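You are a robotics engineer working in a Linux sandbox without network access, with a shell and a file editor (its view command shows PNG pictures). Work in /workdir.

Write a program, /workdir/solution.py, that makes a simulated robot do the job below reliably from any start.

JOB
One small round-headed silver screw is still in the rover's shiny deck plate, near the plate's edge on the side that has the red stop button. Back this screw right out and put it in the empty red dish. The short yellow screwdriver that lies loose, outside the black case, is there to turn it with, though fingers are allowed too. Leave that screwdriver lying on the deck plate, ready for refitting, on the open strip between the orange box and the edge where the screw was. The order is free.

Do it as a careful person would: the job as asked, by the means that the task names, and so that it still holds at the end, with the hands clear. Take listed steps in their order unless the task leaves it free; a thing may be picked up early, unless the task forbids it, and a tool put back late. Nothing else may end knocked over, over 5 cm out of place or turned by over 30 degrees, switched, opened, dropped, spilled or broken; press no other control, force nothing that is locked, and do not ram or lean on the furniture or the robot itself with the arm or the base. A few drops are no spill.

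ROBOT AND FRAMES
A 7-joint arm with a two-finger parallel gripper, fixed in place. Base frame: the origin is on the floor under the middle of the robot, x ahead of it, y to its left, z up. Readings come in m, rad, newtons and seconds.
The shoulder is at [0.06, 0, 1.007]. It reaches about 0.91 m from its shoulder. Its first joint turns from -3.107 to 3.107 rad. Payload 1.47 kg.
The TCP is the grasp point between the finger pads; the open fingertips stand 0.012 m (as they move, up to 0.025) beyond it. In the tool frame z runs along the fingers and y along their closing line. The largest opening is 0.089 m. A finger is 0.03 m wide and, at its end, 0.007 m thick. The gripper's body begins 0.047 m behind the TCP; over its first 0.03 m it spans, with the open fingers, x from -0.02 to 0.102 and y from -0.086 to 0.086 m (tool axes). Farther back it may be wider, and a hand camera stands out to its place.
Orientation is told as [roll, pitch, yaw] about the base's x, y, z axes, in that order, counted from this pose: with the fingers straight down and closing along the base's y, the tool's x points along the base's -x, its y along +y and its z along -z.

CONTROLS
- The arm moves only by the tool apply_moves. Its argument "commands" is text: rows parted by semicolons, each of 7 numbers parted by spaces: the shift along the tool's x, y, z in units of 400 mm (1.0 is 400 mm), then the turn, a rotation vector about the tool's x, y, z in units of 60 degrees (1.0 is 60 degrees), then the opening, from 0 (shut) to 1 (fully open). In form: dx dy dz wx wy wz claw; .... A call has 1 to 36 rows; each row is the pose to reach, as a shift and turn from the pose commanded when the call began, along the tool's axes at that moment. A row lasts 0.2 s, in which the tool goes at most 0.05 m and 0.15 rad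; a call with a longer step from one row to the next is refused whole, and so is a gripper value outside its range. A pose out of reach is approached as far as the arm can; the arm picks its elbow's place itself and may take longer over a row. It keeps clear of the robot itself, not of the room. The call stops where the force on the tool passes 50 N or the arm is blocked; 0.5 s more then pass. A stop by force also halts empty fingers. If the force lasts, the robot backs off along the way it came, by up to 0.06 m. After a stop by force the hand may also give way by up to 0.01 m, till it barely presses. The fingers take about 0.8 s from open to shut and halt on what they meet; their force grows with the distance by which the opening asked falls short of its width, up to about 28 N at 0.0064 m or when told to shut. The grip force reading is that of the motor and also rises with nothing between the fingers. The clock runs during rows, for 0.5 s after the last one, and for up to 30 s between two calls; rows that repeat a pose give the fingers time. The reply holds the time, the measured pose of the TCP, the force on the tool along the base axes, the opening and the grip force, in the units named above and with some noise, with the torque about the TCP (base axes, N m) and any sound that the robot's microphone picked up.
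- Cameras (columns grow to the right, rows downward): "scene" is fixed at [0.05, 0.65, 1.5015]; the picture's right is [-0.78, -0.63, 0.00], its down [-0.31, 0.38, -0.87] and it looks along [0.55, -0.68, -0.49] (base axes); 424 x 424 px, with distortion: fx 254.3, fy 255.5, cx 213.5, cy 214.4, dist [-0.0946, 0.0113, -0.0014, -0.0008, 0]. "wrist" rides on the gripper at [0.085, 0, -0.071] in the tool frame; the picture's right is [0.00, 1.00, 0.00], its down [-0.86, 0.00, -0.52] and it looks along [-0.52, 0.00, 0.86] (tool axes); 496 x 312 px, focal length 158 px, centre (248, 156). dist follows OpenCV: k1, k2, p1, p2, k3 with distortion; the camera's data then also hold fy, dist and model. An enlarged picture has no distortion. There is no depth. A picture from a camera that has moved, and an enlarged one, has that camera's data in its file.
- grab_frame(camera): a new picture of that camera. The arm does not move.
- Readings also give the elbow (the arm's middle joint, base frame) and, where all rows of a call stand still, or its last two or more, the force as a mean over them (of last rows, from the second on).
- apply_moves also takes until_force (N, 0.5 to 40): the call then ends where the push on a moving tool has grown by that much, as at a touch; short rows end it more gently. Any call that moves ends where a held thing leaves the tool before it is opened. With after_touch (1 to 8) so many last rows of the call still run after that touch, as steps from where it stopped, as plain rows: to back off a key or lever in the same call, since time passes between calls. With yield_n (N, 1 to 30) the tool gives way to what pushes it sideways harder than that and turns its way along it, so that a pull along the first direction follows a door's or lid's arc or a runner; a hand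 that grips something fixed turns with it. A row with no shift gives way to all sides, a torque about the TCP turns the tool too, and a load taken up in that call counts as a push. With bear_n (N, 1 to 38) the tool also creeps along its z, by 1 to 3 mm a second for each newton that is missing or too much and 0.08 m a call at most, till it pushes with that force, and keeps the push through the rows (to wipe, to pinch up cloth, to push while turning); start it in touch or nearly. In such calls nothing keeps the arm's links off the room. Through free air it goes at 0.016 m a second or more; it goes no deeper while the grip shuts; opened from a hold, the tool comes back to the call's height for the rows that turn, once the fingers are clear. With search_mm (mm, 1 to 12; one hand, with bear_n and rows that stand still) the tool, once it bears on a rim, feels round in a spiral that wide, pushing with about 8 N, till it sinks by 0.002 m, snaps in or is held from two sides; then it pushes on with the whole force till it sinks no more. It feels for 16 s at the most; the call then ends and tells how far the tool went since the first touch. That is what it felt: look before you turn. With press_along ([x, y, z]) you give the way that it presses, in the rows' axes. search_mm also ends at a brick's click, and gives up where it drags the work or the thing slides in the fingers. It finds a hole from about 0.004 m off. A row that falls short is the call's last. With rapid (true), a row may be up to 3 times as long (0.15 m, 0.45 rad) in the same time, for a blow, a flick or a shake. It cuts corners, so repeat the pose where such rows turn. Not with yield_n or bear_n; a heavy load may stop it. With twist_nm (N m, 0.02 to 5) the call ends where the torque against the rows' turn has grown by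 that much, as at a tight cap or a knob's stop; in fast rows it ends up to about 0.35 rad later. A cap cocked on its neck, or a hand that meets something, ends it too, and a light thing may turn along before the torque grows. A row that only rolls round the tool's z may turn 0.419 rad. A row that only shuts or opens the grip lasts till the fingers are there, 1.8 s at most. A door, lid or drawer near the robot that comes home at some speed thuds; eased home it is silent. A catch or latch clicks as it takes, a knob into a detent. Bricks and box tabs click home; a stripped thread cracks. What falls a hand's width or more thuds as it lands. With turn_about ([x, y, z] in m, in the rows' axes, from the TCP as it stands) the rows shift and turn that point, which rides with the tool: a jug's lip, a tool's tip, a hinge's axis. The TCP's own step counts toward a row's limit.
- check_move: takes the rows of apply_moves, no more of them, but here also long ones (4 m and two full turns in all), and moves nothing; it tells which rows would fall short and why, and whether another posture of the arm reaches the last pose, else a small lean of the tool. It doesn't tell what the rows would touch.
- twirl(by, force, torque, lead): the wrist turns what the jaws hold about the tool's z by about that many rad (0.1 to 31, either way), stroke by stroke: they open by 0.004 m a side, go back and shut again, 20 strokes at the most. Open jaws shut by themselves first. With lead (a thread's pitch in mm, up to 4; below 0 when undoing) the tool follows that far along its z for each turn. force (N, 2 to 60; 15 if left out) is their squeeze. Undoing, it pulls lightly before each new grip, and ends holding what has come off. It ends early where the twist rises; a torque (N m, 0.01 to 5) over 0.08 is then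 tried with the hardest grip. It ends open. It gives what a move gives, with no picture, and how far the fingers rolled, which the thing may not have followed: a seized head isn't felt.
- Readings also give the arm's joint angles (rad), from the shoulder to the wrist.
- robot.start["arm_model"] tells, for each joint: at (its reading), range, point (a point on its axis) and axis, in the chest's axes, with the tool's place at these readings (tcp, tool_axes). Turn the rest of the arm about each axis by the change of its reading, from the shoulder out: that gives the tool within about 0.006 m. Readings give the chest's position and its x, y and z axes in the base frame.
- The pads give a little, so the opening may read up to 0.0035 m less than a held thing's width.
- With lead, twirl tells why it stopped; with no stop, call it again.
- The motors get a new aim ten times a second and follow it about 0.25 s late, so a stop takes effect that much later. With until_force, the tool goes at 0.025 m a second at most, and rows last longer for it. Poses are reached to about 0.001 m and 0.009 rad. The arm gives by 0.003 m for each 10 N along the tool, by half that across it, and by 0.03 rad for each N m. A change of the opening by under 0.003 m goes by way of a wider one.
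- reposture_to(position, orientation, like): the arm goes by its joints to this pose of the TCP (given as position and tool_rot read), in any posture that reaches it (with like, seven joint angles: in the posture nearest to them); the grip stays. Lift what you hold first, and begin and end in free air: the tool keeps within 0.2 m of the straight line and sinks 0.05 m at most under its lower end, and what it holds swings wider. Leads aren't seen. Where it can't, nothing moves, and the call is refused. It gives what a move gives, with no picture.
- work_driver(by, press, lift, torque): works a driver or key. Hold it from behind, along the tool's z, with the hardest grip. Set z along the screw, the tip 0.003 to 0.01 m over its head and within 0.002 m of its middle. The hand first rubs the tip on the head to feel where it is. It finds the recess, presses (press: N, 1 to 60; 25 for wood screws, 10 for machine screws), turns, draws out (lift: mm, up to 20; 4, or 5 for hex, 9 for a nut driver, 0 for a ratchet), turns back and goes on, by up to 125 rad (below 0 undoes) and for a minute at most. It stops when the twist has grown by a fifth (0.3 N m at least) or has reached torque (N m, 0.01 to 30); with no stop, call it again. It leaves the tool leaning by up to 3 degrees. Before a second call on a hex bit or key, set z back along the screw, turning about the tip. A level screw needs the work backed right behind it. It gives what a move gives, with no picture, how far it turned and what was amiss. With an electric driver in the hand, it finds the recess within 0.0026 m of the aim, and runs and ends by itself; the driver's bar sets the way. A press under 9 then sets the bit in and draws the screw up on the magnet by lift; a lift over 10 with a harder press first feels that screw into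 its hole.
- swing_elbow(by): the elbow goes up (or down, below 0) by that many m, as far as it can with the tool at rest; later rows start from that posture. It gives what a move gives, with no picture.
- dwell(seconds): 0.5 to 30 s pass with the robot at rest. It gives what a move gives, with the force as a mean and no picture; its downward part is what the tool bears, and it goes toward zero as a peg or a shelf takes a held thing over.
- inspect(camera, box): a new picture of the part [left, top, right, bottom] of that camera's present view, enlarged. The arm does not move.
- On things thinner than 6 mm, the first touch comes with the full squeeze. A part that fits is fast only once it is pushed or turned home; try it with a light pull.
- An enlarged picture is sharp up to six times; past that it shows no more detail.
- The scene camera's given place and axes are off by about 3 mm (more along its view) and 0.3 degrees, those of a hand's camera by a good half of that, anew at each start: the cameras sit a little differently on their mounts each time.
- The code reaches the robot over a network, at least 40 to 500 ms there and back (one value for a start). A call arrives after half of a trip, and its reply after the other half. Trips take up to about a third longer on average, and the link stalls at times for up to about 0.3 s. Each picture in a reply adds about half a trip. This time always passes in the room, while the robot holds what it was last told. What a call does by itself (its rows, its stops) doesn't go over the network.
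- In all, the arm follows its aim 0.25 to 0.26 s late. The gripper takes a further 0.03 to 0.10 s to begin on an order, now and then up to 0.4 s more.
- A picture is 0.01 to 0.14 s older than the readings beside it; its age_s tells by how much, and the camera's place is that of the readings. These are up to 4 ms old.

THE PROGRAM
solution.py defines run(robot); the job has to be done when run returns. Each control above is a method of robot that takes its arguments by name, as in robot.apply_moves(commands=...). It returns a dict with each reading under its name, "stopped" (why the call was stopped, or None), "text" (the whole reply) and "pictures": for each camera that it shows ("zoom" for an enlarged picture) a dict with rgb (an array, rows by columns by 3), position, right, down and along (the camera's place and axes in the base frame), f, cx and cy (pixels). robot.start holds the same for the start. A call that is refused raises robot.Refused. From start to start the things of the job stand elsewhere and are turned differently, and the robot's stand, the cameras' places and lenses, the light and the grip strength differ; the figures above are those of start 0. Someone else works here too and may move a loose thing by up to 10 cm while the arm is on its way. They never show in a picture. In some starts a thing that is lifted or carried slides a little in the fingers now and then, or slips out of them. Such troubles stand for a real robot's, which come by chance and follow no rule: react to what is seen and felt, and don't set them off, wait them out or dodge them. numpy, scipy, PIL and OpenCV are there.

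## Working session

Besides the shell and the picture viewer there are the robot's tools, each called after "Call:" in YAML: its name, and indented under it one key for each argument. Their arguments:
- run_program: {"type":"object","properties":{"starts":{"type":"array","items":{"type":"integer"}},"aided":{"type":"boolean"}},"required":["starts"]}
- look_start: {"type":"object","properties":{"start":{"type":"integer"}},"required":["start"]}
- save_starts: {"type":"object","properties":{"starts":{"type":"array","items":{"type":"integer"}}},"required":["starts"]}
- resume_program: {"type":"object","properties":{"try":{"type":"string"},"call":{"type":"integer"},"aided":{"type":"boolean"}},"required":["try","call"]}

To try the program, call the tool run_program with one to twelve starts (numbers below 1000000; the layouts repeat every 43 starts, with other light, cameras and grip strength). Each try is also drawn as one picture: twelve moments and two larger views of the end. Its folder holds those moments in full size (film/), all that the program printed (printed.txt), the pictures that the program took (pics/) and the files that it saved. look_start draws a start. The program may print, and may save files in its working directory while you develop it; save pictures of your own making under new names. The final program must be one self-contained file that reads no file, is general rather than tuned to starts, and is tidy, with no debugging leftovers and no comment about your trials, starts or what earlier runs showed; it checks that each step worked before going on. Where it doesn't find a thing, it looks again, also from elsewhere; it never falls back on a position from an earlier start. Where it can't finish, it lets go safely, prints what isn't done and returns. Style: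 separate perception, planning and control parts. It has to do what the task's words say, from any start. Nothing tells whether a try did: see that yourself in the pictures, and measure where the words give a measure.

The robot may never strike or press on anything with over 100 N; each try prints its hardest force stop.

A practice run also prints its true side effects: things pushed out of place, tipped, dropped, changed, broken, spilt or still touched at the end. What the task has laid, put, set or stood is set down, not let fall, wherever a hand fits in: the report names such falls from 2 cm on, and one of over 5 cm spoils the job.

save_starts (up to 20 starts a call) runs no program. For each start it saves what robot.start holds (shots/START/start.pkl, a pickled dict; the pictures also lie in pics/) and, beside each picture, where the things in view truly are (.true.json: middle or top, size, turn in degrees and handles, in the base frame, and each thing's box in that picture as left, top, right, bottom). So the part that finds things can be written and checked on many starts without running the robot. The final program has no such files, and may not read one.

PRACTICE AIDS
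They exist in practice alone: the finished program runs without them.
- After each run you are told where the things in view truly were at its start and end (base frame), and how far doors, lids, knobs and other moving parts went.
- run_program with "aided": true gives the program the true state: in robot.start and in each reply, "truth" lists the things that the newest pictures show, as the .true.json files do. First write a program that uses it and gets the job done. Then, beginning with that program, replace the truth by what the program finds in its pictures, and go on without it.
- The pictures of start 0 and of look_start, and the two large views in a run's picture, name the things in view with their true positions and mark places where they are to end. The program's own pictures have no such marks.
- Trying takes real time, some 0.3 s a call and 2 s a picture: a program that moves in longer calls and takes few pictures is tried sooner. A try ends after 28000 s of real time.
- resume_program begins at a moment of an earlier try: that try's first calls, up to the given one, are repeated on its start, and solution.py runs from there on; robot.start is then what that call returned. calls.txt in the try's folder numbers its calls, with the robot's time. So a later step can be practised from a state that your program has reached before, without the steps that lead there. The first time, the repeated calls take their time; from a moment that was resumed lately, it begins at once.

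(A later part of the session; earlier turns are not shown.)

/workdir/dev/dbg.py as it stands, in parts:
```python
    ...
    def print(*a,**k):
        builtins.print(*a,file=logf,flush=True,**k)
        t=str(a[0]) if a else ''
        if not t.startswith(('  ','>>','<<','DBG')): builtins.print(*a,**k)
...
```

View /workdir/tmp/m.png

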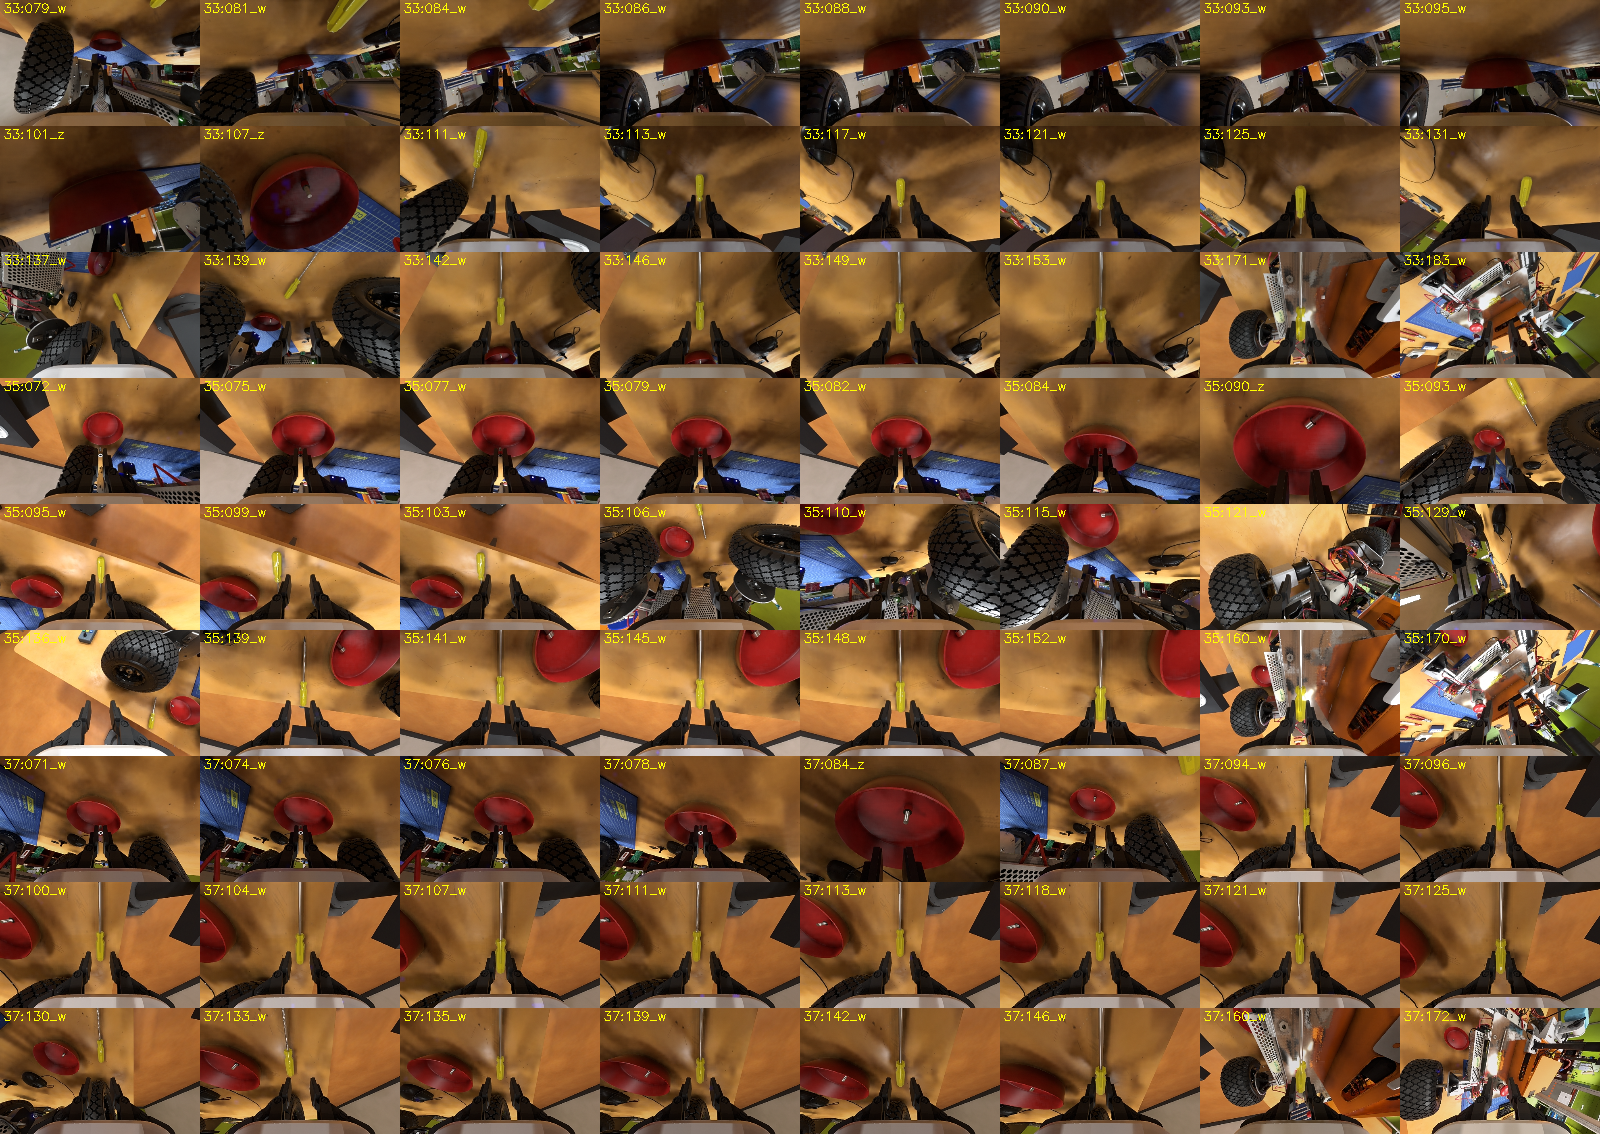

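```bash
cd /workdir && wc -l solution.py && ls -l --time-style=full-iso solution.py && ls -ld --time-style=full-iso runs/03[4-7]* && python3 -c "import ast;ast.parse(open('solution.py').read());print('parses')" && grep -nE "truth|open\(|imwrite|pickle|np\.save|np\.load" solution.py; for f in $(find runs/03[5-7]* -name 'solution.py' 2>/dev/null | head -5); do cmp solution.py $f && echo "same as $f"; done; find runs/03[5-7]* -name printed.txt -exec wc -c {} +
```

```text
1912 solution.py
-rw-r--r-- 1 agent agent 91926 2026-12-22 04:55:45.806483593 +0000 solution.py
drwxr-xr-x 4 agent agent 4096 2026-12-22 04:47:07.450461868 +0000 runs/034_start21
drwxr-xr-x 4 agent agent 4096 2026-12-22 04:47:33.282462950 +0000 runs/034_start22
drwxr-xr-x 4 agent agent 4096 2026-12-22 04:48:26.426465178 +0000 runs/034_start24
drwxr-xr-x 4 agent agent 4096 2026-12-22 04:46:45.838460962 +0000 runs/034_start64
drwxr-xr-x 4 agent agent 4096 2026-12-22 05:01:33.258498155 +0000 runs/035_start26
drwxr-xr-x 4 agent agent 4096 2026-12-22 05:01:38.134498360 +0000 runs/035_start27
drwxr-xr-x 4 agent agent 4096 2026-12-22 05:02:51.506501435 +0000 runs/035_start28
drwxr-xr-x 4 agent agent 4096 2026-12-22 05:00:56.134496599 +0000 runs/035_start30
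drwxr-xr-x 4 agent agent 4096 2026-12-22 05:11:27.814523075 +0000 runs/036_start31
drwxr-xr-x 4 agent agent 4096 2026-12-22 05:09:48.786518924 +0000 runs/036_start32
drwxr-xr-x 4 agent agent 4096 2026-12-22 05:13:46.922528905 +0000 runs/036_start33
drwxr-xr-x 4 agent agent 4096 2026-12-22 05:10:20.822520267 +0000 runs/036_start34
drwxr-xr-x 4 agent agent 4096 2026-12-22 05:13:21.030527820 +0000 runs/036_start35
drwxr-xr-x 4 agent agent 4096 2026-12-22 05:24:36.634556136 +0000 runs/037_start37
drwxr-xr-x 4 agent agent 4096 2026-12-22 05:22:09.058549951 +0000 runs/037_start38
drwxr-xr-x 4 agent agent 4096 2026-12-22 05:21:48.010549068 +0000 runs/037_start40
drwxr-xr-x 4 agent agent 4096 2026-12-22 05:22:38.954551204 +0000 runs/037_start41
drwxr-xr-x 4 agent agent 4096 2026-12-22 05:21:40.254548743 +0000 runs/037_start42
parses
800:    def in_the_open(self, q):
1017:        out = space.in_the_open(steps[-1])
1490:        while self.trail and not space.in_the_open(self.arm.q[None])[0]:
1911:    if not job.space().in_the_open(job.arm.q[None])[0]:
same as runs/035_start26/solution.py
same as runs/035_start27/solution.py
same as runs/035_start28/solution.py
same as runs/035_start30/solution.py
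same as runs/036_start31/solution.py
0 runs/035_start26/printed.txt
0 runs/035_start27/printed.txt
0 runs/035_start28/printed.txt
0 runs/035_start30/printed.txt
0 runs/036_start31/printed.txt
0 runs/036_start32/printed.txt
0 runs/036_start33/printed.txt
0 runs/036_start34/printed.txt
0 runs/036_start35/printed.txt
0 runs/037_start37/printed.txt
0 runs/037_start38/printed.txt
0 runs/037_start40/printed.txt
0 runs/037_start41/printed.txt
0 runs/037_start42/printed.txt
0 total
```

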